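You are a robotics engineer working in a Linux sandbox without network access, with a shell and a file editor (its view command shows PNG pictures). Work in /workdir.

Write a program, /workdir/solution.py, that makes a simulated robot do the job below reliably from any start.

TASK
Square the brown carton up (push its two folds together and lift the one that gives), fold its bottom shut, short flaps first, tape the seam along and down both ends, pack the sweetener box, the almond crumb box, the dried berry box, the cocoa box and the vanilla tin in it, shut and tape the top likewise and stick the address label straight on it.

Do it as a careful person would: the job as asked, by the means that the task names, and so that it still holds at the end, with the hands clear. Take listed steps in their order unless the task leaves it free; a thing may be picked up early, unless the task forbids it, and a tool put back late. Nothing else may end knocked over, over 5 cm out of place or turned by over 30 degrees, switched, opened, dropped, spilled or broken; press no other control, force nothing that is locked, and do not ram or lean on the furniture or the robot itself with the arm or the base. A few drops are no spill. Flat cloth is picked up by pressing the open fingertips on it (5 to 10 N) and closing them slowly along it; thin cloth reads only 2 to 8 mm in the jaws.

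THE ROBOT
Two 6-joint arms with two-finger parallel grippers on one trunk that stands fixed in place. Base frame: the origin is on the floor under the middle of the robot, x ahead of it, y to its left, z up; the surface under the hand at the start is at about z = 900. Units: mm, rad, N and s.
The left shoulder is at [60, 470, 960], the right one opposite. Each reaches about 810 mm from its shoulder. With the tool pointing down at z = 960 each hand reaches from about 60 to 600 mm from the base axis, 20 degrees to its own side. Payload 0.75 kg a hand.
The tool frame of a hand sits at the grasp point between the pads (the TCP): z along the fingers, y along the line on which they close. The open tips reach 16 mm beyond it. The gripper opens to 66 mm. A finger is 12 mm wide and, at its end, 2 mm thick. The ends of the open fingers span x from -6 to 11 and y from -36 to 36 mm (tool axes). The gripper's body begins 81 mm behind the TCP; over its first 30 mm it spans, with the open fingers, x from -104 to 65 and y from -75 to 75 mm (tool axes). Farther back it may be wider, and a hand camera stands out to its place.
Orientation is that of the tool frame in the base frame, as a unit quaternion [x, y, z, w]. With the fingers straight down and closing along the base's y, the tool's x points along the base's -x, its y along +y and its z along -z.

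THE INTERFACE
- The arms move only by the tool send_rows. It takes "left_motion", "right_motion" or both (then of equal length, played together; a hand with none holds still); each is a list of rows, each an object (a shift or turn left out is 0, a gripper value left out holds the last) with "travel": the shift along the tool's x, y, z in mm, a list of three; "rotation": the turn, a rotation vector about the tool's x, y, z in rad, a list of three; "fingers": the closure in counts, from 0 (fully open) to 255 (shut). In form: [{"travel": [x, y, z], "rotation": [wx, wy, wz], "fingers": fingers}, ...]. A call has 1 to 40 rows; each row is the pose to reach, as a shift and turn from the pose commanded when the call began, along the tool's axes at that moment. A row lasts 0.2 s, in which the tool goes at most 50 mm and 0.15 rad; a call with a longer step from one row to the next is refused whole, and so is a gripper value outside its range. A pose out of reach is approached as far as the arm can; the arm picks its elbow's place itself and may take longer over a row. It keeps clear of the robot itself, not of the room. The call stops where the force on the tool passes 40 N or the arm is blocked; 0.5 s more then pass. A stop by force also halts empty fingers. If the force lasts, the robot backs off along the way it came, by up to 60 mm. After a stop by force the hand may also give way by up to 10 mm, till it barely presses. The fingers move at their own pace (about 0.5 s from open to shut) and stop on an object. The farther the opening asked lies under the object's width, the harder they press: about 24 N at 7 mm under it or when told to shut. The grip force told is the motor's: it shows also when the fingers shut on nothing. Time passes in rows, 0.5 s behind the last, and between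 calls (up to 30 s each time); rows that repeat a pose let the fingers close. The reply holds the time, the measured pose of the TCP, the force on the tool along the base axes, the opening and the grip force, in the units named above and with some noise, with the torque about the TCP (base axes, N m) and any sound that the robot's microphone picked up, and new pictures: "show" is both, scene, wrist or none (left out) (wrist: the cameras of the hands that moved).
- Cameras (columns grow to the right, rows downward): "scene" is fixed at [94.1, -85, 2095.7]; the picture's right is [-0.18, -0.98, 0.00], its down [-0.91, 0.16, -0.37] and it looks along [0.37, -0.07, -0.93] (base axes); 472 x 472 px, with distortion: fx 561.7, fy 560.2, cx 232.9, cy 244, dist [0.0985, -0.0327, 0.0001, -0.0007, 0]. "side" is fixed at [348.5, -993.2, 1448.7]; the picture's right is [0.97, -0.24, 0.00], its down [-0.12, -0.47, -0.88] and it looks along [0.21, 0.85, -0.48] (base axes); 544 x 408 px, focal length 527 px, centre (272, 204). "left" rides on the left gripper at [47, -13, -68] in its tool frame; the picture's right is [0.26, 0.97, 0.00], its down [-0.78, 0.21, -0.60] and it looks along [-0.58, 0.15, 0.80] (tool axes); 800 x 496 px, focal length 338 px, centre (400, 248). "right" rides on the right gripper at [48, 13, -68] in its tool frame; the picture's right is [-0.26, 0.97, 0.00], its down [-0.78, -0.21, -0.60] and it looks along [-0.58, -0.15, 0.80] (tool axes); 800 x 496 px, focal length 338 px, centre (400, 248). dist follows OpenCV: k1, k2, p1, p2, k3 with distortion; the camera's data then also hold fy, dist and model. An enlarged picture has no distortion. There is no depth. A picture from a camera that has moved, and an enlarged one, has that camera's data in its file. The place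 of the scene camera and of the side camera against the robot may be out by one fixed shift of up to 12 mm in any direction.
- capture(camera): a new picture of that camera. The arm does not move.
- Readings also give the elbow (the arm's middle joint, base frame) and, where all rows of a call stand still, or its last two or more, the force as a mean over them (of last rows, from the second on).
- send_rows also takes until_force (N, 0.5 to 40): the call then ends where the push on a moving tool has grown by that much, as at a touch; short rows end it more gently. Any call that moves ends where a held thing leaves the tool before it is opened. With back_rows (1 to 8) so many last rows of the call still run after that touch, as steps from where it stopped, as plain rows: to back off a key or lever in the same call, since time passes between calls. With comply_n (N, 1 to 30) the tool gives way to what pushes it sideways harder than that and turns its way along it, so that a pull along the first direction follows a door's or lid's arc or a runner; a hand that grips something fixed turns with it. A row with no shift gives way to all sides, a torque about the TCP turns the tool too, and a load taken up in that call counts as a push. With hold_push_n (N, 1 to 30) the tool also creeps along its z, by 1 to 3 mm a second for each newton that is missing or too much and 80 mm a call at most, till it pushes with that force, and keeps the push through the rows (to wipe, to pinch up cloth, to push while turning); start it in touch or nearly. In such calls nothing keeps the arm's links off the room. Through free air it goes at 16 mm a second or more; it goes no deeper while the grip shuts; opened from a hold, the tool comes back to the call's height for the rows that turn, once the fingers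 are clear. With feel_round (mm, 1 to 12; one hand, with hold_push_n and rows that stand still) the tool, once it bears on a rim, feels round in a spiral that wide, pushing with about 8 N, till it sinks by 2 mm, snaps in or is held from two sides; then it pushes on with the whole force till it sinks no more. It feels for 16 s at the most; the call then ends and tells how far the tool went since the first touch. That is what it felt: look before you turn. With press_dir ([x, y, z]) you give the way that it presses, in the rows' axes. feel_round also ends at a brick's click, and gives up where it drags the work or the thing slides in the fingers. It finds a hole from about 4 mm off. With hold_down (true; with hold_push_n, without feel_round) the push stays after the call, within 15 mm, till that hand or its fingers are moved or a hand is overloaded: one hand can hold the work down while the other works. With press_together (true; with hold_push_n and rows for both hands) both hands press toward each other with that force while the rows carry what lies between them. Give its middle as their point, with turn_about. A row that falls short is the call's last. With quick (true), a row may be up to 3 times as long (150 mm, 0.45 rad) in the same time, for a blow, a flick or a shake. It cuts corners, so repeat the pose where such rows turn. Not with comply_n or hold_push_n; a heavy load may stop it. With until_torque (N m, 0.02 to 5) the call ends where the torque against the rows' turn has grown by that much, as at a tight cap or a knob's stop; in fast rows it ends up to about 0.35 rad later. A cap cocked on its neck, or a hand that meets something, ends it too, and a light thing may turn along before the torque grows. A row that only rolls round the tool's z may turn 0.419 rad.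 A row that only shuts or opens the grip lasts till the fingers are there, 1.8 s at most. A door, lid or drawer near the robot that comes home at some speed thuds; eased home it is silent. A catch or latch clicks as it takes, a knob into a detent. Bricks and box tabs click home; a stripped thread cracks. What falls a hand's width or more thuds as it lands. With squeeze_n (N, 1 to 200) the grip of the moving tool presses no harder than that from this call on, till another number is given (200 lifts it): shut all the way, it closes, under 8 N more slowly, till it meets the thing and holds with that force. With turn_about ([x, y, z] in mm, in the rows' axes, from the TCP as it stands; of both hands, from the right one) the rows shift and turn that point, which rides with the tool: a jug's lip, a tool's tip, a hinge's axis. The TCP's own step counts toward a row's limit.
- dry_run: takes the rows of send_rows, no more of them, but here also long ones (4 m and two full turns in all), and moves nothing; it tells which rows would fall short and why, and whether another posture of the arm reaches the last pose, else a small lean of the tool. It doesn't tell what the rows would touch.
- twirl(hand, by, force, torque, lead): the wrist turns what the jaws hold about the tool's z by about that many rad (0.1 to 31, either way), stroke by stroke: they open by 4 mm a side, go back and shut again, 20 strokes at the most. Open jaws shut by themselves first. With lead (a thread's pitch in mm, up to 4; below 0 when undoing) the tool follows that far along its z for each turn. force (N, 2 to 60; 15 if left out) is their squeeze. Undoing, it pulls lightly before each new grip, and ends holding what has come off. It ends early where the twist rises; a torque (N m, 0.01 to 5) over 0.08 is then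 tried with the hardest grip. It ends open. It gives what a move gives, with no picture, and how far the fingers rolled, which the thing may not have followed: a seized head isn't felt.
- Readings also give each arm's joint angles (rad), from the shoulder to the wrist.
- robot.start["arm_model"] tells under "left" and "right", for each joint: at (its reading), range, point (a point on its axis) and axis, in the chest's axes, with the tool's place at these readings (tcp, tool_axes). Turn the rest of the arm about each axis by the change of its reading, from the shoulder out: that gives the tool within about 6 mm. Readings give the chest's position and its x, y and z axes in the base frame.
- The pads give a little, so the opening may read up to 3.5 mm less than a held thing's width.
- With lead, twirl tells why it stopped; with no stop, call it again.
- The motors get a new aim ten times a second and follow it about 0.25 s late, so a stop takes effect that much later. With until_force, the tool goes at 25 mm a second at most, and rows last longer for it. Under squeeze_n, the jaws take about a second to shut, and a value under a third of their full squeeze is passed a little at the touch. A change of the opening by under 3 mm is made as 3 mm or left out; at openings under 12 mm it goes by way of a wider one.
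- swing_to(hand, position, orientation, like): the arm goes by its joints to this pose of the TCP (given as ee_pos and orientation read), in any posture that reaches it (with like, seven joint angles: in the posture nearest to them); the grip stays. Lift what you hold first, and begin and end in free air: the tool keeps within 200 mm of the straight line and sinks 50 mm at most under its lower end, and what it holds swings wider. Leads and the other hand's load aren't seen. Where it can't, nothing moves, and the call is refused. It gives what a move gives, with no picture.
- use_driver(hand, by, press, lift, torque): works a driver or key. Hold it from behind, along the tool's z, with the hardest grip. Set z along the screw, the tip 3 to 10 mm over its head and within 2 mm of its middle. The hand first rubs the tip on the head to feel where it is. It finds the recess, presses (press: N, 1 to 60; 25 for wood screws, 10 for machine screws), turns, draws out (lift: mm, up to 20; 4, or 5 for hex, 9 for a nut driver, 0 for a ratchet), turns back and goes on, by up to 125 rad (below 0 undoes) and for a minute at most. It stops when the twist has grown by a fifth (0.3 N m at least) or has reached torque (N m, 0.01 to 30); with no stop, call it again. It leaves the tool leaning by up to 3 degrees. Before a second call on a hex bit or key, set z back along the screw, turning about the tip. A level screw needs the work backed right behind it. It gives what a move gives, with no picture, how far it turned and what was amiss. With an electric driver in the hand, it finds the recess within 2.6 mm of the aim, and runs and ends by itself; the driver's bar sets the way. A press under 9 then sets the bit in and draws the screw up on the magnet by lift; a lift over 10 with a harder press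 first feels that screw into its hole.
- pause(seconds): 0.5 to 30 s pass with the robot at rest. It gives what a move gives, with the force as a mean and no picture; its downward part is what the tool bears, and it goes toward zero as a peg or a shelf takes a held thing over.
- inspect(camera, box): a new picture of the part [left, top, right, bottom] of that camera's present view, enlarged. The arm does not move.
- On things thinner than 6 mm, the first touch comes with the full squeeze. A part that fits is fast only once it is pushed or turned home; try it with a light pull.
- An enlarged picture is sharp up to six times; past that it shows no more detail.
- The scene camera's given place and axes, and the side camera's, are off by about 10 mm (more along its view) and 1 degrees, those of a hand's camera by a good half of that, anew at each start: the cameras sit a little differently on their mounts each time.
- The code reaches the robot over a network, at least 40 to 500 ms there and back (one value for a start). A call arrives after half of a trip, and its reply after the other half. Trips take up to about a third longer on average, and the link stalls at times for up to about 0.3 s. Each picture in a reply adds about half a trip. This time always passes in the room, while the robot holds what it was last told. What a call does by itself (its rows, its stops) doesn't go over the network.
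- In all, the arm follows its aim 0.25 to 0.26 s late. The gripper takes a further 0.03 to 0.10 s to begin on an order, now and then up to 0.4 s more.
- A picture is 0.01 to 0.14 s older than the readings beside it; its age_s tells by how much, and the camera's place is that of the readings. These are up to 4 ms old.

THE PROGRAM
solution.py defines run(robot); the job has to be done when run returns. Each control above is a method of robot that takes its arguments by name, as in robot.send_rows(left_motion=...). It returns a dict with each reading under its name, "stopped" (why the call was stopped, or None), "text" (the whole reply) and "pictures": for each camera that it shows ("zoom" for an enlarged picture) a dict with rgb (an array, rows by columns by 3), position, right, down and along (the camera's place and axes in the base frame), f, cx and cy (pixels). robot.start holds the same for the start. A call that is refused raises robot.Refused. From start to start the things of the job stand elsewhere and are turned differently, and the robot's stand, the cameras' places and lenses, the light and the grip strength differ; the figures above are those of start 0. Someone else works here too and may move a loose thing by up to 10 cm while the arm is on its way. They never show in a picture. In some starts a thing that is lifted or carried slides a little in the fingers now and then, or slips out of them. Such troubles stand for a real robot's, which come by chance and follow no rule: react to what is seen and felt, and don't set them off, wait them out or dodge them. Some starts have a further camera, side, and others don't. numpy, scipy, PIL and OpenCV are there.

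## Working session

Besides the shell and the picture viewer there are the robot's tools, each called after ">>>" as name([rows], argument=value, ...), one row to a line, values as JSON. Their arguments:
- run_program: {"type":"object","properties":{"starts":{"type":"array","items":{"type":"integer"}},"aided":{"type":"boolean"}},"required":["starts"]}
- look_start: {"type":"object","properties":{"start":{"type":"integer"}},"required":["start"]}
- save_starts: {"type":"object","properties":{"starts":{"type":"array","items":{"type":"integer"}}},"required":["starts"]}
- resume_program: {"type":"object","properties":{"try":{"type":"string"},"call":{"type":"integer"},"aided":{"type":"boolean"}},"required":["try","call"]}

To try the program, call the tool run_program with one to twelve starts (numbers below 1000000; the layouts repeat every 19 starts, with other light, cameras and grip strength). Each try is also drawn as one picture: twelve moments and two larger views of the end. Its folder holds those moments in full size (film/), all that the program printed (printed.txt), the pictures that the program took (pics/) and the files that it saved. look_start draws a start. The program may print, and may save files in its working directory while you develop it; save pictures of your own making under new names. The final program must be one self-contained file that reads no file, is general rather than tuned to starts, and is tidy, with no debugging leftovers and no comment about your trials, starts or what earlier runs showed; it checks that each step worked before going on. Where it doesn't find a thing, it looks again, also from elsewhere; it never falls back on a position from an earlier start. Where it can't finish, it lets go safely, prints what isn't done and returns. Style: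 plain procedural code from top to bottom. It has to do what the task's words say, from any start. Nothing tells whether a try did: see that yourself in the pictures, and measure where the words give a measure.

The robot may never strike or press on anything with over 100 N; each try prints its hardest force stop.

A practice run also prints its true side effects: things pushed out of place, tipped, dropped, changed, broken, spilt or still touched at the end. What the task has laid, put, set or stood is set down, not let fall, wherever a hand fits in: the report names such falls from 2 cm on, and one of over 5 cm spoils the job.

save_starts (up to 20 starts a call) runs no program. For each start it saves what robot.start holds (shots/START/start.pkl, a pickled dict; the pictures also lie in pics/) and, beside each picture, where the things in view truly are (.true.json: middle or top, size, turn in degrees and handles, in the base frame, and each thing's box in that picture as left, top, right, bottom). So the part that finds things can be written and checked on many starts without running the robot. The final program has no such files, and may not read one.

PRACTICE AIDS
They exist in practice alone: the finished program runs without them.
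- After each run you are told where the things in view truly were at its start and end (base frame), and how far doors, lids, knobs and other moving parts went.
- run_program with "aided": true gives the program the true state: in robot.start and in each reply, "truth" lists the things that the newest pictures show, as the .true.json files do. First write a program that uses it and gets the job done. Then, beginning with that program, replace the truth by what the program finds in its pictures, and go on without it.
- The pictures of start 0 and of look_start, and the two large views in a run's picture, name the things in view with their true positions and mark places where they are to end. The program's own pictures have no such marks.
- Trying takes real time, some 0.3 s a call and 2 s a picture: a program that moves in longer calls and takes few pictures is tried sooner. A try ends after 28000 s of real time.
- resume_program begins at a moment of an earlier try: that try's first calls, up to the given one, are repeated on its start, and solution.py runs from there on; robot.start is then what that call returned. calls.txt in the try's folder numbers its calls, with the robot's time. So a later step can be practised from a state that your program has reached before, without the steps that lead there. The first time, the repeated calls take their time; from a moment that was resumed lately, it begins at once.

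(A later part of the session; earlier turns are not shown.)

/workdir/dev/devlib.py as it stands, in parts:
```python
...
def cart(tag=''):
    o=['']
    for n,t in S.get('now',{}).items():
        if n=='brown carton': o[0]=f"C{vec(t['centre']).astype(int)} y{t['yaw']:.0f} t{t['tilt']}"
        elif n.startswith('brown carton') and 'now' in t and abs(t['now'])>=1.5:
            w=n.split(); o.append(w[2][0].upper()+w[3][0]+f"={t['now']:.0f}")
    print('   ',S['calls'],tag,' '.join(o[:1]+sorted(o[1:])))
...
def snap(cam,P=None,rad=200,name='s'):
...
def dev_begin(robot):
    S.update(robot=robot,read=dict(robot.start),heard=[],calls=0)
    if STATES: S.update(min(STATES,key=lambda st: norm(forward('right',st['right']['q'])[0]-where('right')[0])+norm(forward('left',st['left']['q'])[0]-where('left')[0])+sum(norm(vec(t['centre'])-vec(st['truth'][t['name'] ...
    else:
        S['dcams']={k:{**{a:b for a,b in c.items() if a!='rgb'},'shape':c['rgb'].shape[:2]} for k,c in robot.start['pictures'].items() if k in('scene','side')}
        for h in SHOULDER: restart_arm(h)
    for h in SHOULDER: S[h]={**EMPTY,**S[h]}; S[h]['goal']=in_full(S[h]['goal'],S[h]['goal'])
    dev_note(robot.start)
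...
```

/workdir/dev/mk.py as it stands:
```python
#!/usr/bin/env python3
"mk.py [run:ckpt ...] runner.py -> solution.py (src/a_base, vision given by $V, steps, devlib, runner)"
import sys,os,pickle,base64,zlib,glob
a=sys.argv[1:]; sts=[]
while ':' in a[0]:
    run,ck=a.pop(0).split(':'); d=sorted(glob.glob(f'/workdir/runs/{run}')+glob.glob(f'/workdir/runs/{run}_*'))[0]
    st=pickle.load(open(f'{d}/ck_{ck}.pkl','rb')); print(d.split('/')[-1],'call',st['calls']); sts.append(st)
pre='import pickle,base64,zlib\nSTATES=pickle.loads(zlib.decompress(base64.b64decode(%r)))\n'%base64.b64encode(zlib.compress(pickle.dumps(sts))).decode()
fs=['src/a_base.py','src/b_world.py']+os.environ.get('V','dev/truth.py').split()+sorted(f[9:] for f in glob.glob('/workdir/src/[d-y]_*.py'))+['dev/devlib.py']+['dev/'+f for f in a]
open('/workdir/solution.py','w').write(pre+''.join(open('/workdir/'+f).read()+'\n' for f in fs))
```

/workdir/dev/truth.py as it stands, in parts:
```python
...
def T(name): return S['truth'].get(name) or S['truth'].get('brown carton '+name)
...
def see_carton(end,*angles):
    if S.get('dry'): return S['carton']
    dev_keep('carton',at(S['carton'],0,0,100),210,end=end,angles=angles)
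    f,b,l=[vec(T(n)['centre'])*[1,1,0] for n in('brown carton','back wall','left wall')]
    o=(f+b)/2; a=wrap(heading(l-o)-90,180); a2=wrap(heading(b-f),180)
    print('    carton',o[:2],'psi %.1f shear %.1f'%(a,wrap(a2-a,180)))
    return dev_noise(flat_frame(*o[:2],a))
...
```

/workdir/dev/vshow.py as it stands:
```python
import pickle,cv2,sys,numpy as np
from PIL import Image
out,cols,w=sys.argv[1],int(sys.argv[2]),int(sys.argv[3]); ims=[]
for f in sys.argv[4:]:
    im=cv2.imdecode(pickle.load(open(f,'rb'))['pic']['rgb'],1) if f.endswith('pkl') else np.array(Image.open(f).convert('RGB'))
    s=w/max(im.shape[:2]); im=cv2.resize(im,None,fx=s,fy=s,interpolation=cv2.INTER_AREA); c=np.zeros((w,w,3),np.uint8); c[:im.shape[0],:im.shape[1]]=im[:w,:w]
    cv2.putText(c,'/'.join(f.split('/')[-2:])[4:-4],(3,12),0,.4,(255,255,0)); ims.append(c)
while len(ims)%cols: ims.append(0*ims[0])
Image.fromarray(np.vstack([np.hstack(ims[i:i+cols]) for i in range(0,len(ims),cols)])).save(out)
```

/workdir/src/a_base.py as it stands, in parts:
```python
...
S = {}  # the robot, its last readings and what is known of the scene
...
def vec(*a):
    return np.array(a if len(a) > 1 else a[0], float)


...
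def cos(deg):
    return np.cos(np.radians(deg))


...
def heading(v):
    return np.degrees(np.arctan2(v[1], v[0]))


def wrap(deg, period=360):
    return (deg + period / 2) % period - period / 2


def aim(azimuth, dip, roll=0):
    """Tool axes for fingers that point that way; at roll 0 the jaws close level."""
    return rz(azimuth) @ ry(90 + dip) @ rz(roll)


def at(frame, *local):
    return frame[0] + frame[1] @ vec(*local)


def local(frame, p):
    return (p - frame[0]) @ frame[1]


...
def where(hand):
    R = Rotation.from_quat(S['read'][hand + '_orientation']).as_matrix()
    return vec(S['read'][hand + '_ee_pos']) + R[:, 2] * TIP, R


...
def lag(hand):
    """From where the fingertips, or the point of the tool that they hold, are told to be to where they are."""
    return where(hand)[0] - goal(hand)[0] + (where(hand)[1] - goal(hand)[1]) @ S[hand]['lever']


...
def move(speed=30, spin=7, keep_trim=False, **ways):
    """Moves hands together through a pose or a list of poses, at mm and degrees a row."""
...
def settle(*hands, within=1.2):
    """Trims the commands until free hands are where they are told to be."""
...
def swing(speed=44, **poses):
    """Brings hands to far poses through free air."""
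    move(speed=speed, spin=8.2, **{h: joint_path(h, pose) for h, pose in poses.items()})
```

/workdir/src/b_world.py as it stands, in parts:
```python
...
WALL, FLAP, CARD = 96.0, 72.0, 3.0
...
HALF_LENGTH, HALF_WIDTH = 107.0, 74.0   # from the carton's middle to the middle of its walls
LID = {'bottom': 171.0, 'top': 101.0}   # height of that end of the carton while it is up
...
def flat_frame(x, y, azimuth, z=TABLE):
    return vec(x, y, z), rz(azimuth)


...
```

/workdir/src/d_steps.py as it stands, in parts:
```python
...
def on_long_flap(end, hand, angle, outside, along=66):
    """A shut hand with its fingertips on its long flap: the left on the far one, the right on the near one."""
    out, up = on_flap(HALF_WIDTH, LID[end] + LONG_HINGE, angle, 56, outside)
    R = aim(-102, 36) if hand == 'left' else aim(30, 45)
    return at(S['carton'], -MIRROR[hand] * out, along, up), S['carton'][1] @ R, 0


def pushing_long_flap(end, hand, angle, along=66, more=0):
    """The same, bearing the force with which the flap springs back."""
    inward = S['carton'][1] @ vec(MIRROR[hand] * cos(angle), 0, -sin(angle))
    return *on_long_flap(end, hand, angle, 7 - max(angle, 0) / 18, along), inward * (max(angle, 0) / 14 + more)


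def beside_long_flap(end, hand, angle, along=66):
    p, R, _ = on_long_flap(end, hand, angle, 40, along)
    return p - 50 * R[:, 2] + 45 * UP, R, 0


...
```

View /workdir/runs/065_start15/film.png

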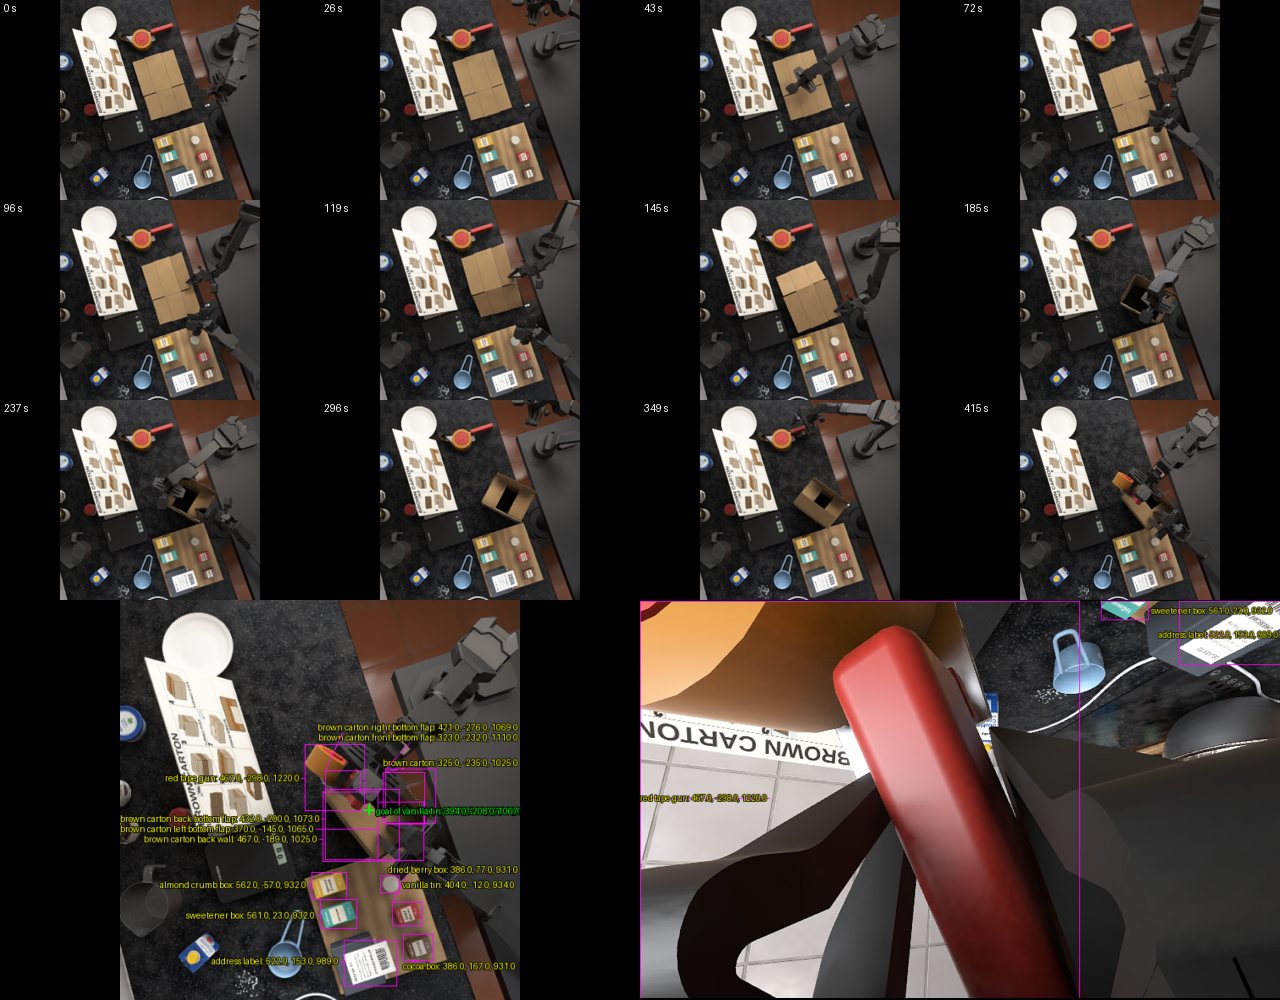

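```bash
cd /workdir; for r in 064_start0 064_start1 064_start6 064_start10 064_start15 065_start6 065_start7 065_start10; do echo == $r; grep -B12 'CKPT long' runs/$r/log.txt | grep -v CKPT | tail -11 | cut -c1-130; done; grep -n "def longflaps" -A22 dev/g1.py; ls runs/041*; grep -v "^ *$" runs/041*/printed.txt | tail -22 | cut -c1-160
```

```text
== 064_start0
    carton [ 424.5 -181. ] psi 43.7 shear -2.2
152 far l [ 435.  -91. 1088.] lag [43.3 28.1 16.2] rot 4.6 F [ 4 11 15] w 0.0
152  r [ 326. -186. 1061.] lag [0.2 0.2 6.2] rot 0.7 F [-6 -5  0] w 50.0
    152  C[ 374 -229 1021] y-47 t90 Bb=31 Bw=93 Ft=2 Lb=91 Lw=87 Rb=90
154 shut l [ 391. -116. 1046.] lag [ -0.1   3.  -26. ] rot 4.1 F [0 0 2] w 0.0
154  r [ 363. -141. 1086.] lag [-1.3  2.5 16.5] rot 2.1 F [0 1 8] w 0.0
    154  C[ 370 -281 1021] y-32 t90 Bb=13 Bt=-2 Bw=93 Fb=68 Lb=91 Lw=87 Rb=90
156 held l [ 391. -119. 1047.] lag [ -0.4   0.6 -24.4] rot 3.2 F [ 1 -3  0] w 0.0
156  r [ 361. -142. 1080.] lag [-3.7  1.4  8.2] rot 1.0 F [-1  0  4] w 0.0
    156  C[ 369 -283 1022] y-31 t90 Bb=13 Bt=-2 Bw=93 Fb=72 Lb=92 Lw=87 Rb=90
    157 gable C[ 371 -281 1021] y-31 t90 Bb=13 Bw=93 Fb=41 Lb=92 Lw=87 Rb=90
== 064_start1
    carton [ 365. -222.] psi 34.3 shear -2.5
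128 far l [ 358. -149. 1080.] lag [15.9  9.4  8.9] rot 1.5 F [-1  7  5] w 0.0
128  r [ 268. -216. 1058.] lag [-0.4  0.4  3.5] rot 0.4 F [-3 -3  0] w 49.9
    128  C[ 302 -265 1021] y-56 t90 Bb=84 Bw=92 Lb=89 Lw=88 Rb=90
130 shut l [ 340. -157. 1062.] lag [-2.   1.2 -9.8] rot 2.5 F [ 1 -2  4] w 0.0
130  r [ 311. -179. 1076.] lag [-1.5 -0.   7.4] rot 1.2 F [0 0 4] w 0.0
    130  C[ 338 -229 1036] y-65 t90 Bb=51 Bw=93 Fb=2 Lb=112 Lt=2 Lw=87 Rb=90
132 held l [ 341. -159. 1064.] lag [-0.6 -0.3 -7.7] rot 1.4 F [ 4 -9  1] w 0.0
132  r [ 310. -181. 1069.] lag [-2.1 -2.4 -2.6] rot 0.8 F [-3  0  0] w 0.0
    132  C[ 341 -233 1034] y-64 t90 Bb=51 Bw=93 Fb=2 Lb=110 Lt=2 Lw=87 Rb=90
    133 gable C[ 350 -249 1021] y-64 t90 Bb=51 Bw=93 Fb=2 Lb=92 Lt=2 Lw=87 Rb=90
== 064_start6
== 064_start10
    carton [ 373.5 -173.5] psi 39.3 shear -2.5
145 far l [ 384.  -88. 1086.] lag [40.4 23.8 14.7] rot 4.3 F [ 3 10 16] w 0.0
145  r [ 272. -174. 1055.] lag [-1.8  0.   0. ] rot 0.7 F [-6 -6 -1] w 50.2
    145  C[ 313 -220 1021] y-51 t90 Bb=29 Bw=93 Ft=2 Lb=91 Lw=87 Rb=91
147 shut l [ 344. -107. 1043.] lag [  0.2   4.5 -28.8] rot 4.4 F [1 0 2] w 0.0
147  r [ 316. -131. 1086.] lag [ 0.2  3.  16.8] rot 2.6 F [0 3 9] w 0.0
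    147  C[ 328 -277 1021] y-29 t90 Bb=12 Bw=93 Fb=61 Lb=89 Lw=87 Rb=91
149 held l [ 344. -110. 1047.] lag [ -0.2   1.5 -24.4] rot 3.1 F [ 1 -3  0] w 0.0
149  r [ 314. -134. 1076.] lag [-1.  -0.1  4.6] rot 0.6 F [0 0 3] w 0.0
    149  C[ 327 -282 1021] y-29 t89 Bb=12 Bw=93 Fb=68 Lb=89 Lw=87 Rb=91
    150 gable C[ 331 -277 1021] y-28 t90 Bb=12 Bw=93 Fb=39 Lb=89 Lw=87 Rb=91
== 064_start15
    carton [ 408.5 -254.5] psi 48.0 shear -0.9
139 far l [ 399. -179. 1093.] lag [25.4 16.5 21. ] rot 2.6 F [0 6 8] w 0.0
139  r [ 314. -268. 1057.] lag [ 0.5 -0.3  1.8] rot 0.5 F [-3 -4 -2] w 49.6
    139  C[ 368 -307 1021] y-40 t90 Bb=65 Bw=92 Ft=6 Lb=91 Lw=88 Rb=92
141 shut l [ 399. -179. 1090.] lag [24.9 16.6 18.3] rot 2.5 F [ 3  2 11] w 0.0
141  r [ 350. -220. 1085.] lag [ 1.4  1.1 16. ] rot 2.3 F [ 0 -4 13] w 0.0
    141  C[ 366 -309 1021] y-40 t90 Bb=68 Bw=92 Fb=90 Lb=91 Lw=88 Rb=92
143 held l [ 388. -186. 1093.] lag [14.1  9.6 21.3] rot 2.0 F [1 4 4] w 0.0
143  r [ 349. -221. 1085.] lag [ 0.6  0.6 13.2] rot 2.0 F [ 0 -3  8] w 0.0
    143  C[ 366 -309 1021] y-40 t90 Bb=71 Bw=92 Fb=90 Lb=91 Lw=88 Rb=92
    144 gable C[ 363 -311 1021] y-39 t90 Bb=41 Bw=93 Fb=53 Ft=2 Lb=91 Lw=87 Rb=92
== 065_start6
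    carton [ 376.5 -165. ] psi 39.9 shear -1.7
149 far l [ 343. -100. 1079.] lag [-2.5 -0.8  7.9] rot 1.1 F [ 2 -3 23] w 0.0
149  r [ 277. -162. 1057.] lag [-0.6  2.   1.6] rot 0.5 F [-1 -2 -1] w 50.0
    149  C[ 326 -207 1021] y-49 t90 Bb=90 Bw=93 Lb=91 Lw=87 Rb=93
151 shut l [ 361.  -86. 1058.] lag [ 15.1  12.8 -13.6] rot 3.2 F [ 3  1 18] w 0.0
151  r [ 309. -122. 1072.] lag [-8.8  0.3  0.9] rot 1.4 F [-6 -6 12] w 0.0
    151  C[ 358 -176 1021] y-50 t91 Bb=52 Bw=93 Fb=2 Ft=-8 Lb=116 Lw=87 Rb=95
153 held l [ 361.  -87. 1058.] lag [ 15.5  12.6 -13.5] rot 3.1 F [ 1  5 11] w 0.0
153  r [ 310. -122. 1072.] lag [-8.  -0.1  0.8] rot 1.3 F [-5 -6 12] w 0.0
    153  C[ 359 -176 1021] y-50 t91 Bb=52 Bw=93 Fb=2 Ft=-9 Lb=116 Lw=87 Rb=95
    154 gable C[ 363 -166 1021] y-47 t90 Bb=52 Bw=93 Lb=87 Lw=87 Rb=93 Rw=87
== 065_start7
    carton [ 379.  -236.5] psi 48.6 shear -2.8
169 far l [ 339. -178. 1074.] lag [-5.1 -0.1  2.5] rot 0.9 F [ 0 -2 18] w 0.0
169  r [ 290. -253. 1056.] lag [1.6 0.6 1.3] rot 0.7 F [-4  0 -3] w 50.4
    169  C[ 348 -291 1021] y-38 t90 Bb=90 Bw=93 Ft=2 Lb=91 Lw=87 Rb=93
171 shut l [ 348. -171. 1049.] lag [  4.3   6.9 -22.9] rot 3.6 F [ 1  0 12] w 0.0
171  r [ 323. -214. 1077.] lag [ 2.4 -8.5  5.5] rot 0.9 F [ -4 -15  18] w 0.0
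    171  C[ 403 -234 1048] y-14 t94 Bb=69 Bw=93 Fb=2 Lb=131 Lt=3 Lw=87 Rb=93
173 held l [ 350. -171. 1049.] lag [  6.3   6.6 -22.6] rot 3.5 F [-2 12  2] w 0.0
173  r [ 323. -214. 1076.] lag [ 2.2 -8.5  4.5] rot 1.2 F [ -4 -15  19] w 0.0
    173  C[ 405 -233 1047] y-14 t93 Bb=70 Bw=93 Fb=2 Lb=130 Lt=3 Lw=87 Rb=93
    174 gable C[ 378 -260 1021] y-40 t90 Bb=52 Bw=92 Lb=86 Lt=2 Lw=88 Rb=93
== 065_start10
    carton [ 367.5 -165.5] psi 42.7 shear -2.1
135 far l [ 372.  -85. 1084.] lag [39.7 23.7 12. ] rot 4.3 F [ 6  8 23] w 0.0
135  r [ 267. -177. 1056.] lag [-1.1  0.2  0.6] rot 0.3 F [-5 -5  0] w 49.9
    135  C[ 311 -219 1021] y-47 t90 Bb=34 Bw=93 Ft=8 Lb=92 Lw=87 Rb=90
137 shut l [ 331. -101. 1024.] lag [ -1.2   7.6 -47.2] rot 6.5 F [ 0 -1  2] w 0.0
137  r [ 304. -134. 1072.] lag [-1.9 -0.3  0.1] rot 0.6 F [ 0  3 10] w 0.0
    137  C[ 339 -274 1019] y-23 t89 Bb=15 Bt=-2 Bw=93 Fb=70 Lb=90 Lw=87 Rb=90
139 held l [ 331. -102. 1026.] lag [ -1.3   6.4 -45.8] rot 6.1 F [0 0 0] w 0.0
139  r [ 303. -135. 1067.] lag [-2.9 -1.8 -4.4] rot 1.2 F [1 2 9] w 0.0
    139  C[ 337 -277 1018] y-24 t89 Bb=15 Bt=-2 Bw=92 Fb=74 Lb=104 Lw=88 Rb=90
    140 gable C[ 343 -266 1021] y-22 t90 Bb=15 Bw=93 Fb=41 Lb=90 Lw=87 Rb=90
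39:def longflaps(H,l=84,r=56):
40-    P,K=kframe(); RL=K@tilt(-90,36,0); RR=K@tilt(80,42,0)
41-    def L(t,off=7): n,z=arc(72.5,H,t,r,off); return tip(P(-n,l,z),RL)
42-    def R(t,off=7): n,z=arc(72.5,H,t,r,off); return tip(P(n,l,z),RR)
43-    move(left=tip(P(-110,l+90,H+80),RL))
44-    move(right=tip(P(100,l-40,H+88),RR),fingers={'right':255})
45-    move(left=L(0,30),right=R(0,30),fingers={'left':255},v=20); settle('left','right')
46-    for ts in ([0,15,30],[45,60],[75,90]):
47-        move(left=[L(t,7-t/15) for t in ts],right=[R(t,7-t/15) for t in ts],v=7); rep('left'); rep('right'); cart()
48-    move(left=by('left',0,0,-12),right=by('right',0,0,-8),keep=True); take(S['robot'].pause(seconds=8)); rep('left'); cart('held')
49-    zoom('side',P(0,0,H),200,'s0')
50-    move(left=[L(70),L(45),L(30,30)],right=[R(70),R(45),R(30,30)],v=12); cart('free')
calls.txt
ck_long.pkl
ck_moved.pkl
film
film.png
pics
printed.txt
s0.png
solution.py
    K [ 398.5 -320.5] 21.6
    moved C[ 322 -259 1021] y-69 t90 Bb=-4.2 Bt=0.8 Bw=89.3 Fb=-0.6 Lb=91.1 Lw=90.7 Rb=85.3 Rw=90.7
CKPT moved 145
    K [ 391. -231.] 22.1
152  l p [ 282.2 -169.3 1136.7] e [-27.1  -9.8   6.3] [-0.7  0.3 -2.2] F [  0. -18.   9.] w 0.0
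152  r p [ 410.6 -147.1 1134.5] e [ 3.4 -0.7  2.8] [ 0.2 -0.6 -0.4] F [16.  6.  7.] w 0.0
     C[ 305 -265 1021] y-71 t90 Bb=23.6 Bt=-0.6 Bw=88.2 Fb=12.7 Lb=91.1 Lt=-0.9 Lw=91.8 Rb=85.5
153  l p [ 305.9 -160.  1127.8] e [-25.   -9.2  17.8] [-1.9 -0.1 -1.9] F [  0. -13.   9.] w 0.0
153  r p [ 390.  -155.9 1117.7] e [ 4.5 -0.7  6.4] [ 0.8 -1.1 -0.7] F [12.  5.  8.] w 0.0
     C[ 307 -263 1021] y-71 t90 Bb=47.5 Bt=1.2 Bw=89 Fb=34.5 Lb=91.1 Lt=-0.9 Lw=91 Rb=86.6
154  l p [ 328.7 -152.3 1096.2] e [-10.6  -4.9  15.8] [-1.8 -0.3 -0.7] F [  4. -13.   8.] w 0.0
154  r p [ 378.5 -157.5 1094.8] e [ 1.3  1.1 13.1] [ 1.4 -0.9 -0.4] F [9. 3. 8.] w 0.0
     C[ 307 -263 1021] y-71 t90 Bb=77.5 Bt=0.7 Bw=89 Fb=75.8 Lb=91.1 Lt=-0.9 Lw=91 Rb=89
156  l p [ 337.8 -147.  1082.9] e [-1.5  0.4 14.5] [-1.5 -0.3  0.3] F [ 4. -9.  6.] w 0.0
    held C[ 307 -263 1021] y-71 t90 Bb=90.2 Bt=0.7 Bw=89 Fb=90.3 Lb=91.1 Lt=-0.9 Lw=91 Rb=90
    free C[ 307 -263 1021] y-71 t90 Bb=52.7 Bt=0.7 Bw=89 Fb=52.9 Lb=91.1 Lt=-0.9 Lw=91 Rb=87.9
CKPT long 158
    K [ 376.5 -237.5] 20.1
```

```bash
cd /workdir; for r in 063_start0 063_start1 063_start6 063_start10; do echo == $r; grep -B12 'CKPT long' runs/$r/log.txt | grep -v CKPT | tail -9 | cut -c1-130; done; grep -n "def crease_long\|def fold_long\|def push_long" -A18 runs/063_start0/solution.py | head -50; sed -n 143,149p runs/065_start15/calls.txt | cut -c1-200
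```

```text
== 063_start0
    141 free C[ 364 -247 1021] y-44 t90 Bb=-4 Bw=92 Lb=91 Lw=88 Rb=93 Rw=88
    carton [ 417. -195.] psi 46.1 shear -1.7
149 shut l [ 381. -135. 1078.] lag [ 1.2 -1.4  9. ] rot 0.9 F [ 5 -9  8] w 0.0
149  r [ 354. -159. 1076.] lag [-0.3  0.2  7. ] rot 0.6 F [-1 -3  4] w 0.0
    149  C[ 407 -214 1023] y-48 t91 Bb=32 Bw=93 Fb=2 Ft=4 Lb=91 Lt=2 Lw=87 Rb=93
151 held l [ 381. -132. 1066.] lag [ 1.   1.9 -3.3] rot 1.2 F [0 5 3] w 0.0
151  r [ 353. -159. 1074.] lag [-2.1  0.9  4.7] rot 0.7 F [-4 -5  8] w 0.0
    151  C[ 405 -214 1022] y-48 t90 Bb=32 Bw=93 Fb=2 Ft=4 Lb=119 Lt=2 Lw=87 Rb=93
    152 gable C[ 405 -215 1021] y-49 t90 Bb=32 Bw=93 Fb=2 Ft=4 Lb=93 Lt=2 Lw=87 Rb=93
== 063_start1
== 063_start6
== 063_start10
    139 free C[ 313 -210 1021] y-51 t90 Bb=-5 Bw=93 Lb=86 Lw=87 Rb=89 Rw=87
    carton [ 372.5 -165.5] psi 39.3 shear -2.5
145 shut l [ 371.  -84. 1084.] lag [28.8 15.3 14.9] rot 3.5 F [3 3 6] w 0.0
145  r [ 313. -120. 1080.] lag [-1.6  1.9 11.2] rot 1.6 F [-2  0  7] w 0.0
    145  C[ 331 -231 1021] y-40 t90 Bb=14 Bt=-3 Bw=93 Fb=87 Lb=90 Lw=87 Rb=89
147 held l [ 342.  -95. 1048.] lag [  0.1   4.3 -22. ] rot 3.0 F [-1  3  0] w 0.0
147  r [ 314. -123. 1070.] lag [-0.7 -0.3  0.8] rot 0.4 F [1 1 6] w 0.0
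    147  C[ 329 -257 1021] y-30 t90 Bb=4 Bt=-2 Bw=93 Fb=79 Lb=96 Lw=87 Rb=89
    148 gable C[ 330 -257 1021] y-30 t90 Bb=4 Bw=93 Fb=42 Lb=89 Lw=87 Rb=89
959:def crease_long_flaps(end, along=66):
960-    """Holds the shut long flaps down for a while and lets them spring back."""
961-    move(keep_trim=True, **{h: (*on_long_flap(end, h, 90, 0, along), -5 * UP) for h in SHOULDER})
962-    wait(6)
963-    rep('left', 'held'); rep('right'); cart()  #D
964-    move(speed=14, **{h: [on_long_flap(end, h, *a, along) for a in ((88, 3), (70, 8), (50, 14), (40, 45))]
965-                      for h in SHOULDER})
966-    cart('gable')  #D
967-    move(**{h: back_off(h, 40, 40) for h in SHOULDER})
968-    park('left', 'right')
969-
970-
971-def fold_bottom():
972-    """Folds the short flaps, then both long ones at once, so that the light carton stays where it is."""
973-    for side in (1, -1):
974-        bend_short_flap(side)
975-    S['carton'] = see_carton('bottom', 25, 0)
976-    push_short_flaps_in('bottom')
977-    S['carton'] = see_carton('bottom', 80, 0)
143 308.3 s send_rows
144 313.2 s send_rows
145 314.7 s send_rows
146 316.7 s send_rows
147 321.6 s send_rows
148 322.7 s send_rows
149 327.4 s pause
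```

```bash
cd /workdir; cat > dev/h1.py <<'EOF'
def true_frame():
    f,b,l=[vec(T(n)['centre'])*[1,1,0] for n in('brown carton','back wall','left wall')]
    o=(f+b)/2; a=wrap(heading(l-o)-90,180); return flat_frame(*o[:2],a)
def rel(h,tag=''):
    print('   ',tag,h[0],'in carton',local(true_frame(),where(h)[0]),'lag',lag(h)@S['carton'][1],'F',vec(S['read'][h+'_wrist_force'])@S['carton'][1])
def run(robot):
    dev_begin(robot); print(list(S['dcams']))
    S['carton'] = carton = see_carton('bottom', 90, 0)
    def backing(gap, rise=0, angle=0):
        return (at(carton, -HALF_WIDTH - CARD / 2 - gap, 60, LID['bottom'] - 16 + rise), carton[1] @ aim(0, 40), 50,
                carton[1][:, 0] * angle / 14 * cos(angle))
    swing(left=beside_long_flap('bottom', 'left', 0), right=backing(60, 110))
    move(speed=20, left=on_long_flap('bottom', 'left', 0, 28), right=backing(22))
    settle('left', 'right')
    move(speed=6, right=backing(0))
    for a in range(0,91,15):
        move(speed=7, left=pushing_long_flap('bottom', 'left', a),right=backing(0, 0, a)); rel('left',a); cart()
    move(left=pushing_long_flap('bottom', 'left', 90, more=6)); rel('left'); cart()
    move(speed=20, right=[backing(25), on_long_flap('bottom', 'right', 0, 28)]); rel('left'); rel('right'); cart()
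    for a in range(0,61,10):
        move(speed=7, right=pushing_long_flap('bottom', 'right', a)); rel('left'); rel('right',a); cart()
        if a in(10,30): snap('side',at(carton,0,0,170),170,'side%d'%a); snap('scene',at(carton,0,0,170),170,'scene%d'%a); snap('right',None,0,'right%d'%a)
EOF
python3 dev/mk.py 065_start15:short h1.py
```

```text
065_start15 call 136
```

>>> resume_program(try="065_start15", call=136, aided=true)

```text
start 15: the program ran to its end; ended at 331 s after 29 calls; force stops 0; side effects: parcel left bottom is still touched; parcel front bottom is still touched; parcel back bottom is still touched; picture: runs/066_start15/film.png
truly, at the start (base frame, mm): brown carton middle [474.0, -295.0, 902.0], turned -90.0 degrees; sweetener box middle [560.0, 20.0, 932.0], turned -90.0 degrees; brown carton inside top [432.0, -295.0, 976.0], turned -90.0 degrees; almond crumb box middle [560.0, -60.0, 932.0], turned -90.0 degrees; dried berry box middle [385.0, 75.0, 931.0], turned -90.0 degrees; cocoa box middle [385.0, 165.0, 931.0], turned -90.0 degrees; vanilla tin middle [400.0, -20.0, 934.0], turned -90.0 degrees; address label middle [521.0, 150.0, 989.0], turned -90.0 degrees; brown carton left bottom flap middle [393.0, -262.0, 908.0], turned to 0.0 degrees (shut 90.0, open 0.0); beater middle [656.0, 659.0, 1045.0], turned 1.0 degrees; brown carton front bottom flap middle [389.0, -295.0, 902.0], turned to 0.0 degrees (shut 90.0, open 0.0); brown carton left wall middle [474.0, -262.0, 908.0], turned to 2.0 degrees (shut 90.0, open 0.0); brown carton back bottom flap middle [389.0, -440.0, 911.0], turned to 0.0 degrees (shut 90.0, open 0.0); brown carton right bottom flap middle [393.0, -473.0, 904.0], turned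 to -0.0 degrees (shut 90.0, open 0.0); brown carton left top flap middle [556.0, -262.0, 908.0], turned to 0.0 degrees (shut 90.0, open 0.0); steel mixing bowl middle [723.0, 554.0, 973.0], turned -90.0 degrees
truly, at the end (base frame, mm): brown carton middle [363.0, -263.0, 1024.0], turned -43.0 degrees; sweetener box middle [561.0, 22.0, 932.0], turned -90.0 degrees; brown carton inside top [413.0, -207.0, 1065.0], turned -43.0 degrees; almond crumb box middle [562.0, -58.0, 932.0], turned -90.0 degrees; dried berry box middle [386.0, 76.0, 931.0], turned -90.0 degrees; cocoa box middle [385.0, 166.0, 931.0], turned -90.0 degrees; vanilla tin middle [404.0, -13.0, 934.0], turned -93.0 degrees; address label middle [521.0, 152.0, 989.0], turned -90.0 degrees; brown carton left bottom flap middle [361.0, -160.0, 1047.0], turned to 119.3 degrees (shut 90.0, open 0.0); brown carton left wall middle [338.0, -138.0, 1020.0], turned to 87.3 degrees (shut 90.0, open 0.0); brown carton front bottom flap middle [367.0, -256.0, 1109.0], turned to 9.8 degrees (shut 90.0, open 0.0); brown carton back bottom flap middle [445.0, -183.0, 1081.0], turned to 73.0 degrees (shut 90.0, open 0.0); brown carton left top flap middle [340.0, -141.0, 939.0], turned to 3.0 degrees (shut 90.0, open 0.0); brown carton back wall middle [469.0, -159.0, 1022.0], turned to 92.7 degrees (shut 90.0, open 0.0); brown carton right bottom flap middle [468.0, -257.0, 1063.0], turned to 98.8 degrees (shut 90.0, open 0.0); brown carton front top flap middle [363.0, -266.0, 939.0], turned to -1.0 degrees (shut 90.0, open 0.0)
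truly, parts that move: brown carton left bottom flap turns from 90 (shut) to 0 (open) degrees: 0 at the start, -3.1 to 152.6 on the way, 119.3 at the end; brown carton front bottom flap turns from 90 (shut) to 0 (open) degrees: 0 at the start, -0.1 to 9.8 on the way, 9.8 at the end; brown carton left wall turns from 90 (shut) to 0 (open) degrees: 2 at the start, 2 to 135 on the way, 87.3 at the end; brown carton back bottom flap turns from 90 (shut) to 0 (open) degrees: 0 at the start, -29.1 to 90.7 on the way, 73 at the end; brown carton right bottom flap turns from 90 (shut) to 0 (open) degrees: -0 at the start, -0 to 156.6 on the way, 98.8 at the end; brown carton left top flap turns from 90 (shut) to 0 (open) degrees: 0 at the start, -1 to 3 on the way, 3 at the end; brown carton right wall turns from 90 (shut) to 0 (open) degrees: 2 at the start, 2 to 90.3 on the way, 89.2 at the end; brown carton back wall turns from 90 (shut) to 0 (open) degrees: 178 at the start, 45 to 178 on the way, 92.7 at the end
 2.4]
    147  C[ 341 -288 1021] y-42 t90 Bb=24 Bw=93 Ft=2 Lb=92 Lw=87 Rb=94
    60 l in carton [ 40.3  61.9 211.7] lag [21.1 -7.3 11. ] F [11.1 12.6  1.2]
    148  C[ 341 -288 1021] y-42 t90 Bb=42 Bw=93 Ft=2 Lb=92 Lw=87 Rb=94
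    75 l in carton [ 18.6  69.1 192. ] lag [ 5.8 -1.6  5.2] F [ 2.2 -0.6  7.7]
    149  C[ 341 -288 1021] y-42 t90 Bb=77 Bw=92 Ft=2 Lb=92 Lw=88 Rb=94
    90 l in carton [ 11.3  71.  179.4] lag [1.5 0.3 7.9] F [ 2.8  2.3 10.1]
    150  C[ 341 -288 1021] y-42 t90 Bb=90 Bw=92 Ft=2 Lb=92 Lw=88 Rb=94
     l in carton [ 12.1  71.4 179.2] lag [2.3 0.7 7.7] F [ 3.   5.9 17. ]
    151  C[ 341 -288 1021] y-42 t90 Bb=90 Bw=92 Ft=2 Lb=92 Lw=88 Rb=94
     l in carton [ 12.1  71.7 179.2] lag [2.3 1.  7.7] F [ 3.   5.8 17. ]
     r in carton [-111.3   78.9  227.6] lag [-1.3  0.7  2.1] F [-2.7  2.7 -4.8]
    152  C[ 341 -288 1021] y-42 t90 Bb=90 Bt=2 Bw=92 Lb=92 Lw=88 Rb=94
     l in carton [ 12.1  71.9 179.2] lag [2.3 1.1 7.7] F [ 2.1  6.4 18.1]
    0 r in carton [-88.5  77.7 229.1] lag [0.5 0.9 3.6] F [-5.2  1.1 -5.5]
    153  C[ 341 -288 1021] y-42 t90 Bb=90 Bt=2 Bw=92 Lb=92 Lw=88 Rb=94
     l in carton [ 12.1  71.9 179.1] lag [2.3 1.2 7.6] F [ 1.7  5.2 18.6]
    10 r in carton [-78.9  76.7 229.7] lag [-0.2  0.5  4. ] F [-4.7 -0.1 -4.8]
    154  C[ 341 -288 1021] y-42 t90 Bb=90 Bt=2 Bw=92 Lb=92 Lw=88 Rb=94
     l in carton [  5.8  71.8 178.9] lag [2.3 1.5 7.4] F [ 1.6  4.8 18.7]
    20 r in carton [-74.7  74.5 228.5] lag [ 0.2 -0.7  4.4] F [-4.6 -1.5 -3.2]
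    158  C[ 345 -283 1021] y-42 t90 Bb=90 Bt=6 Bw=92 Fb=4 Lb=92 Lw=88 Rb=94
     l in carton [ -2.5  72.  178.1] lag [2.6 1.6 6.6] F [ 1.5  4.4 18.3]
    30 r in carton [-73.7  74.5 223.3] lag [ 0.  -0.4  2.6] F [-7.9  0.3 -4.8]
    159  C[ 351 -276 1021] y-42 t91 Bb=90 Bt=12 Bw=92 Fb=4 Lb=92 Lw=88 Rb=96
     l in carton [-10.1  72.2 174.9] lag [2.5 1.8 3.4] F [ 2.   3.9 18.5]
    40 r in carton [-73.5  72.8 218.2] lag [-1.2 -0.1  2.7] F [-7.   0.6 -2.9]
    163  C[ 354 -271 1021] y-44 t90 Bb=91 Bw=92 Fb=6 Ft=-2 Lb=93 Lw=88 Rb=98
     l in carton [-23.1  73.5 160.3] lag [ -0.3   2.7 -11.2] F [-2.4 -4.4 18.3]
    50 r in carton [-74.8  71.2 211.2] lag [-0.1  0.3  2.4] F [-4.2 -1.   0.2]
    164  C[ 358 -264 1022] y-45 t91 Bb=74 Bw=93 Fb=4 Lb=121 Lt=3 Lw=87 Rb=99
     l in carton [-23.4  73.9 160.1] lag [  0.5   2.4 -11.4] F [-2.3 -4.8 17.4]
    60 r in carton [-71.7  74.2 201.4] lag [-2.4  0.8  0.7] F [-7.7 -1.6  6.5]
    165  C[ 362 -263 1024] y-44 t91 Bb=73 Bw=93 Fb=10 Lb=119 Lt=3 Lw=87 Rb=99
```

```bash
cd /workdir; ls runs/066_start15; head -20 runs/066_start15/printed.txt | cut -c1-150; rm -f pics/m.png; python3 dev/vshow.py pics/m.png 3 600 $(ls runs/066_start15/s*30.png runs/066_start15/right30.png)
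```

```text
calls.txt
film
film.png
pics
printed.txt
right10.png
right30.png
scene10.png
scene30.png
side10.png
side30.png
solution.py
v_137_carton.pkl
['scene', 'side']
    carton [ 382. -238.] psi 45.0 shear -0.5
    0 l in carton [ 83.2  63.2 233.2] lag [ 8.6 -1.8  7.7] F [ 6.2 11.9 -4. ]
    144  C[ 338 -288 1021] y-42 t90 Bb=-6 Bw=93 Lb=92 Lw=87 Rb=94
    15 l in carton [ 69.9  63.5 237.9] lag [11.7 -3.1 12.7] F [ 3.2 -3.4  4.1]
    145  C[ 340 -288 1021] y-42 t88 Bb=2 Bw=93 Lb=92 Lw=87 Rb=94
    30 l in carton [ 54.8  63.9 233.6] lag [12.7 -3.  12.9] F [5.6 6.1 2.5]
    146  C[ 342 -287 1021] y-41 t89 Bb=16 Bw=93 Lb=92 Lw=87 Rb=94
    45 l in carton [ 49.4  63.  224.9] lag [20.  -5.2 12.6] F [10.4  9.4  2.4]
    147  C[ 341 -288 1021] y-42 t90 Bb=24 Bw=93 Ft=2 Lb=92 Lw=87 Rb=94
    60 l in carton [ 40.3  61.9 211.7] lag [21.1 -7.3 11. ] F [11.1 12.6  1.2]
    148  C[ 341 -288 1021] y-42 t90 Bb=42 Bw=93 Ft=2 Lb=92 Lw=87 Rb=94
    75 l in carton [ 18.6  69.1 192. ] lag [ 5.8 -1.6  5.2] F [ 2.2 -0.6  7.7]
    149  C[ 341 -288 1021] y-42 t90 Bb=77 Bw=92 Ft=2 Lb=92 Lw=88 Rb=94
    90 l in carton [ 11.3  71.  179.4] lag [1.5 0.3 7.9] F [ 2.8  2.3 10.1]
    150  C[ 341 -288 1021] y-42 t90 Bb=90 Bw=92 Ft=2 Lb=92 Lw=88 Rb=94
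     l in carton [ 12.1  71.4 179.2] lag [2.3 0.7 7.7] F [ 3.   5.9 17. ]
    151  C[ 341 -288 1021] y-42 t90 Bb=90 Bw=92 Ft=2 Lb=92 Lw=88 Rb=94
     l in carton [ 12.1  71.7 179.2] lag [2.3 1.  7.7] F [ 3.   5.8 17. ]
     r in carton [-111.3   78.9  227.6] lag [-1.3  0.7  2.1] F [-2.7  2.7 -4.8]
```

View /workdir/pics/m.png

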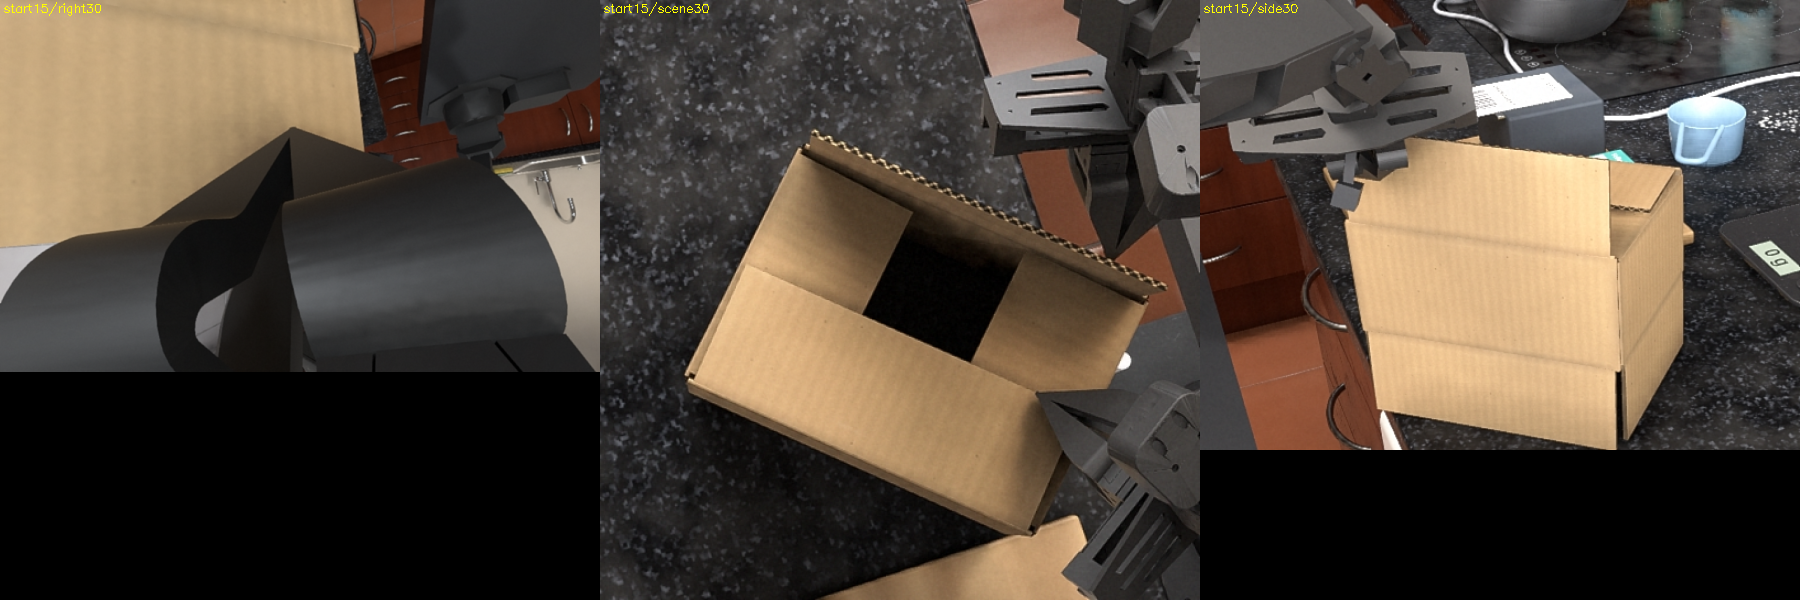

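```bash
cd /workdir; ls runs/065_start15/v_* runs/065_start6/v_* | grep -i "gun\|wrist\|roller"; python3 dev/vshow.py pics/m.png 3 600 $(ls runs/065_start15/v_*gun.pkl | tail -1) $(ls runs/065_start15/v_*_wrist.pkl) $(ls runs/065_start15/v_*_roller.pkl) $(ls runs/065_start0/v_*gun.pkl | tail -1) $(ls runs/065_start6/v_*_wrist.pkl) $(ls runs/065_start6/v_*_roller.pkl)
```

```text
runs/065_start15/v_004_gun.pkl
runs/065_start15/v_153_gun.pkl
runs/065_start15/v_159_wrist.pkl
runs/065_start15/v_171_roller.pkl
runs/065_start15/v_172_rollerwrist.pkl
runs/065_start6/v_004_gun.pkl
runs/065_start6/v_157_gun.pkl
runs/065_start6/v_164_wrist.pkl
runs/065_start6/v_178_roller.pkl
runs/065_start6/v_179_rollerwrist.pkl
```

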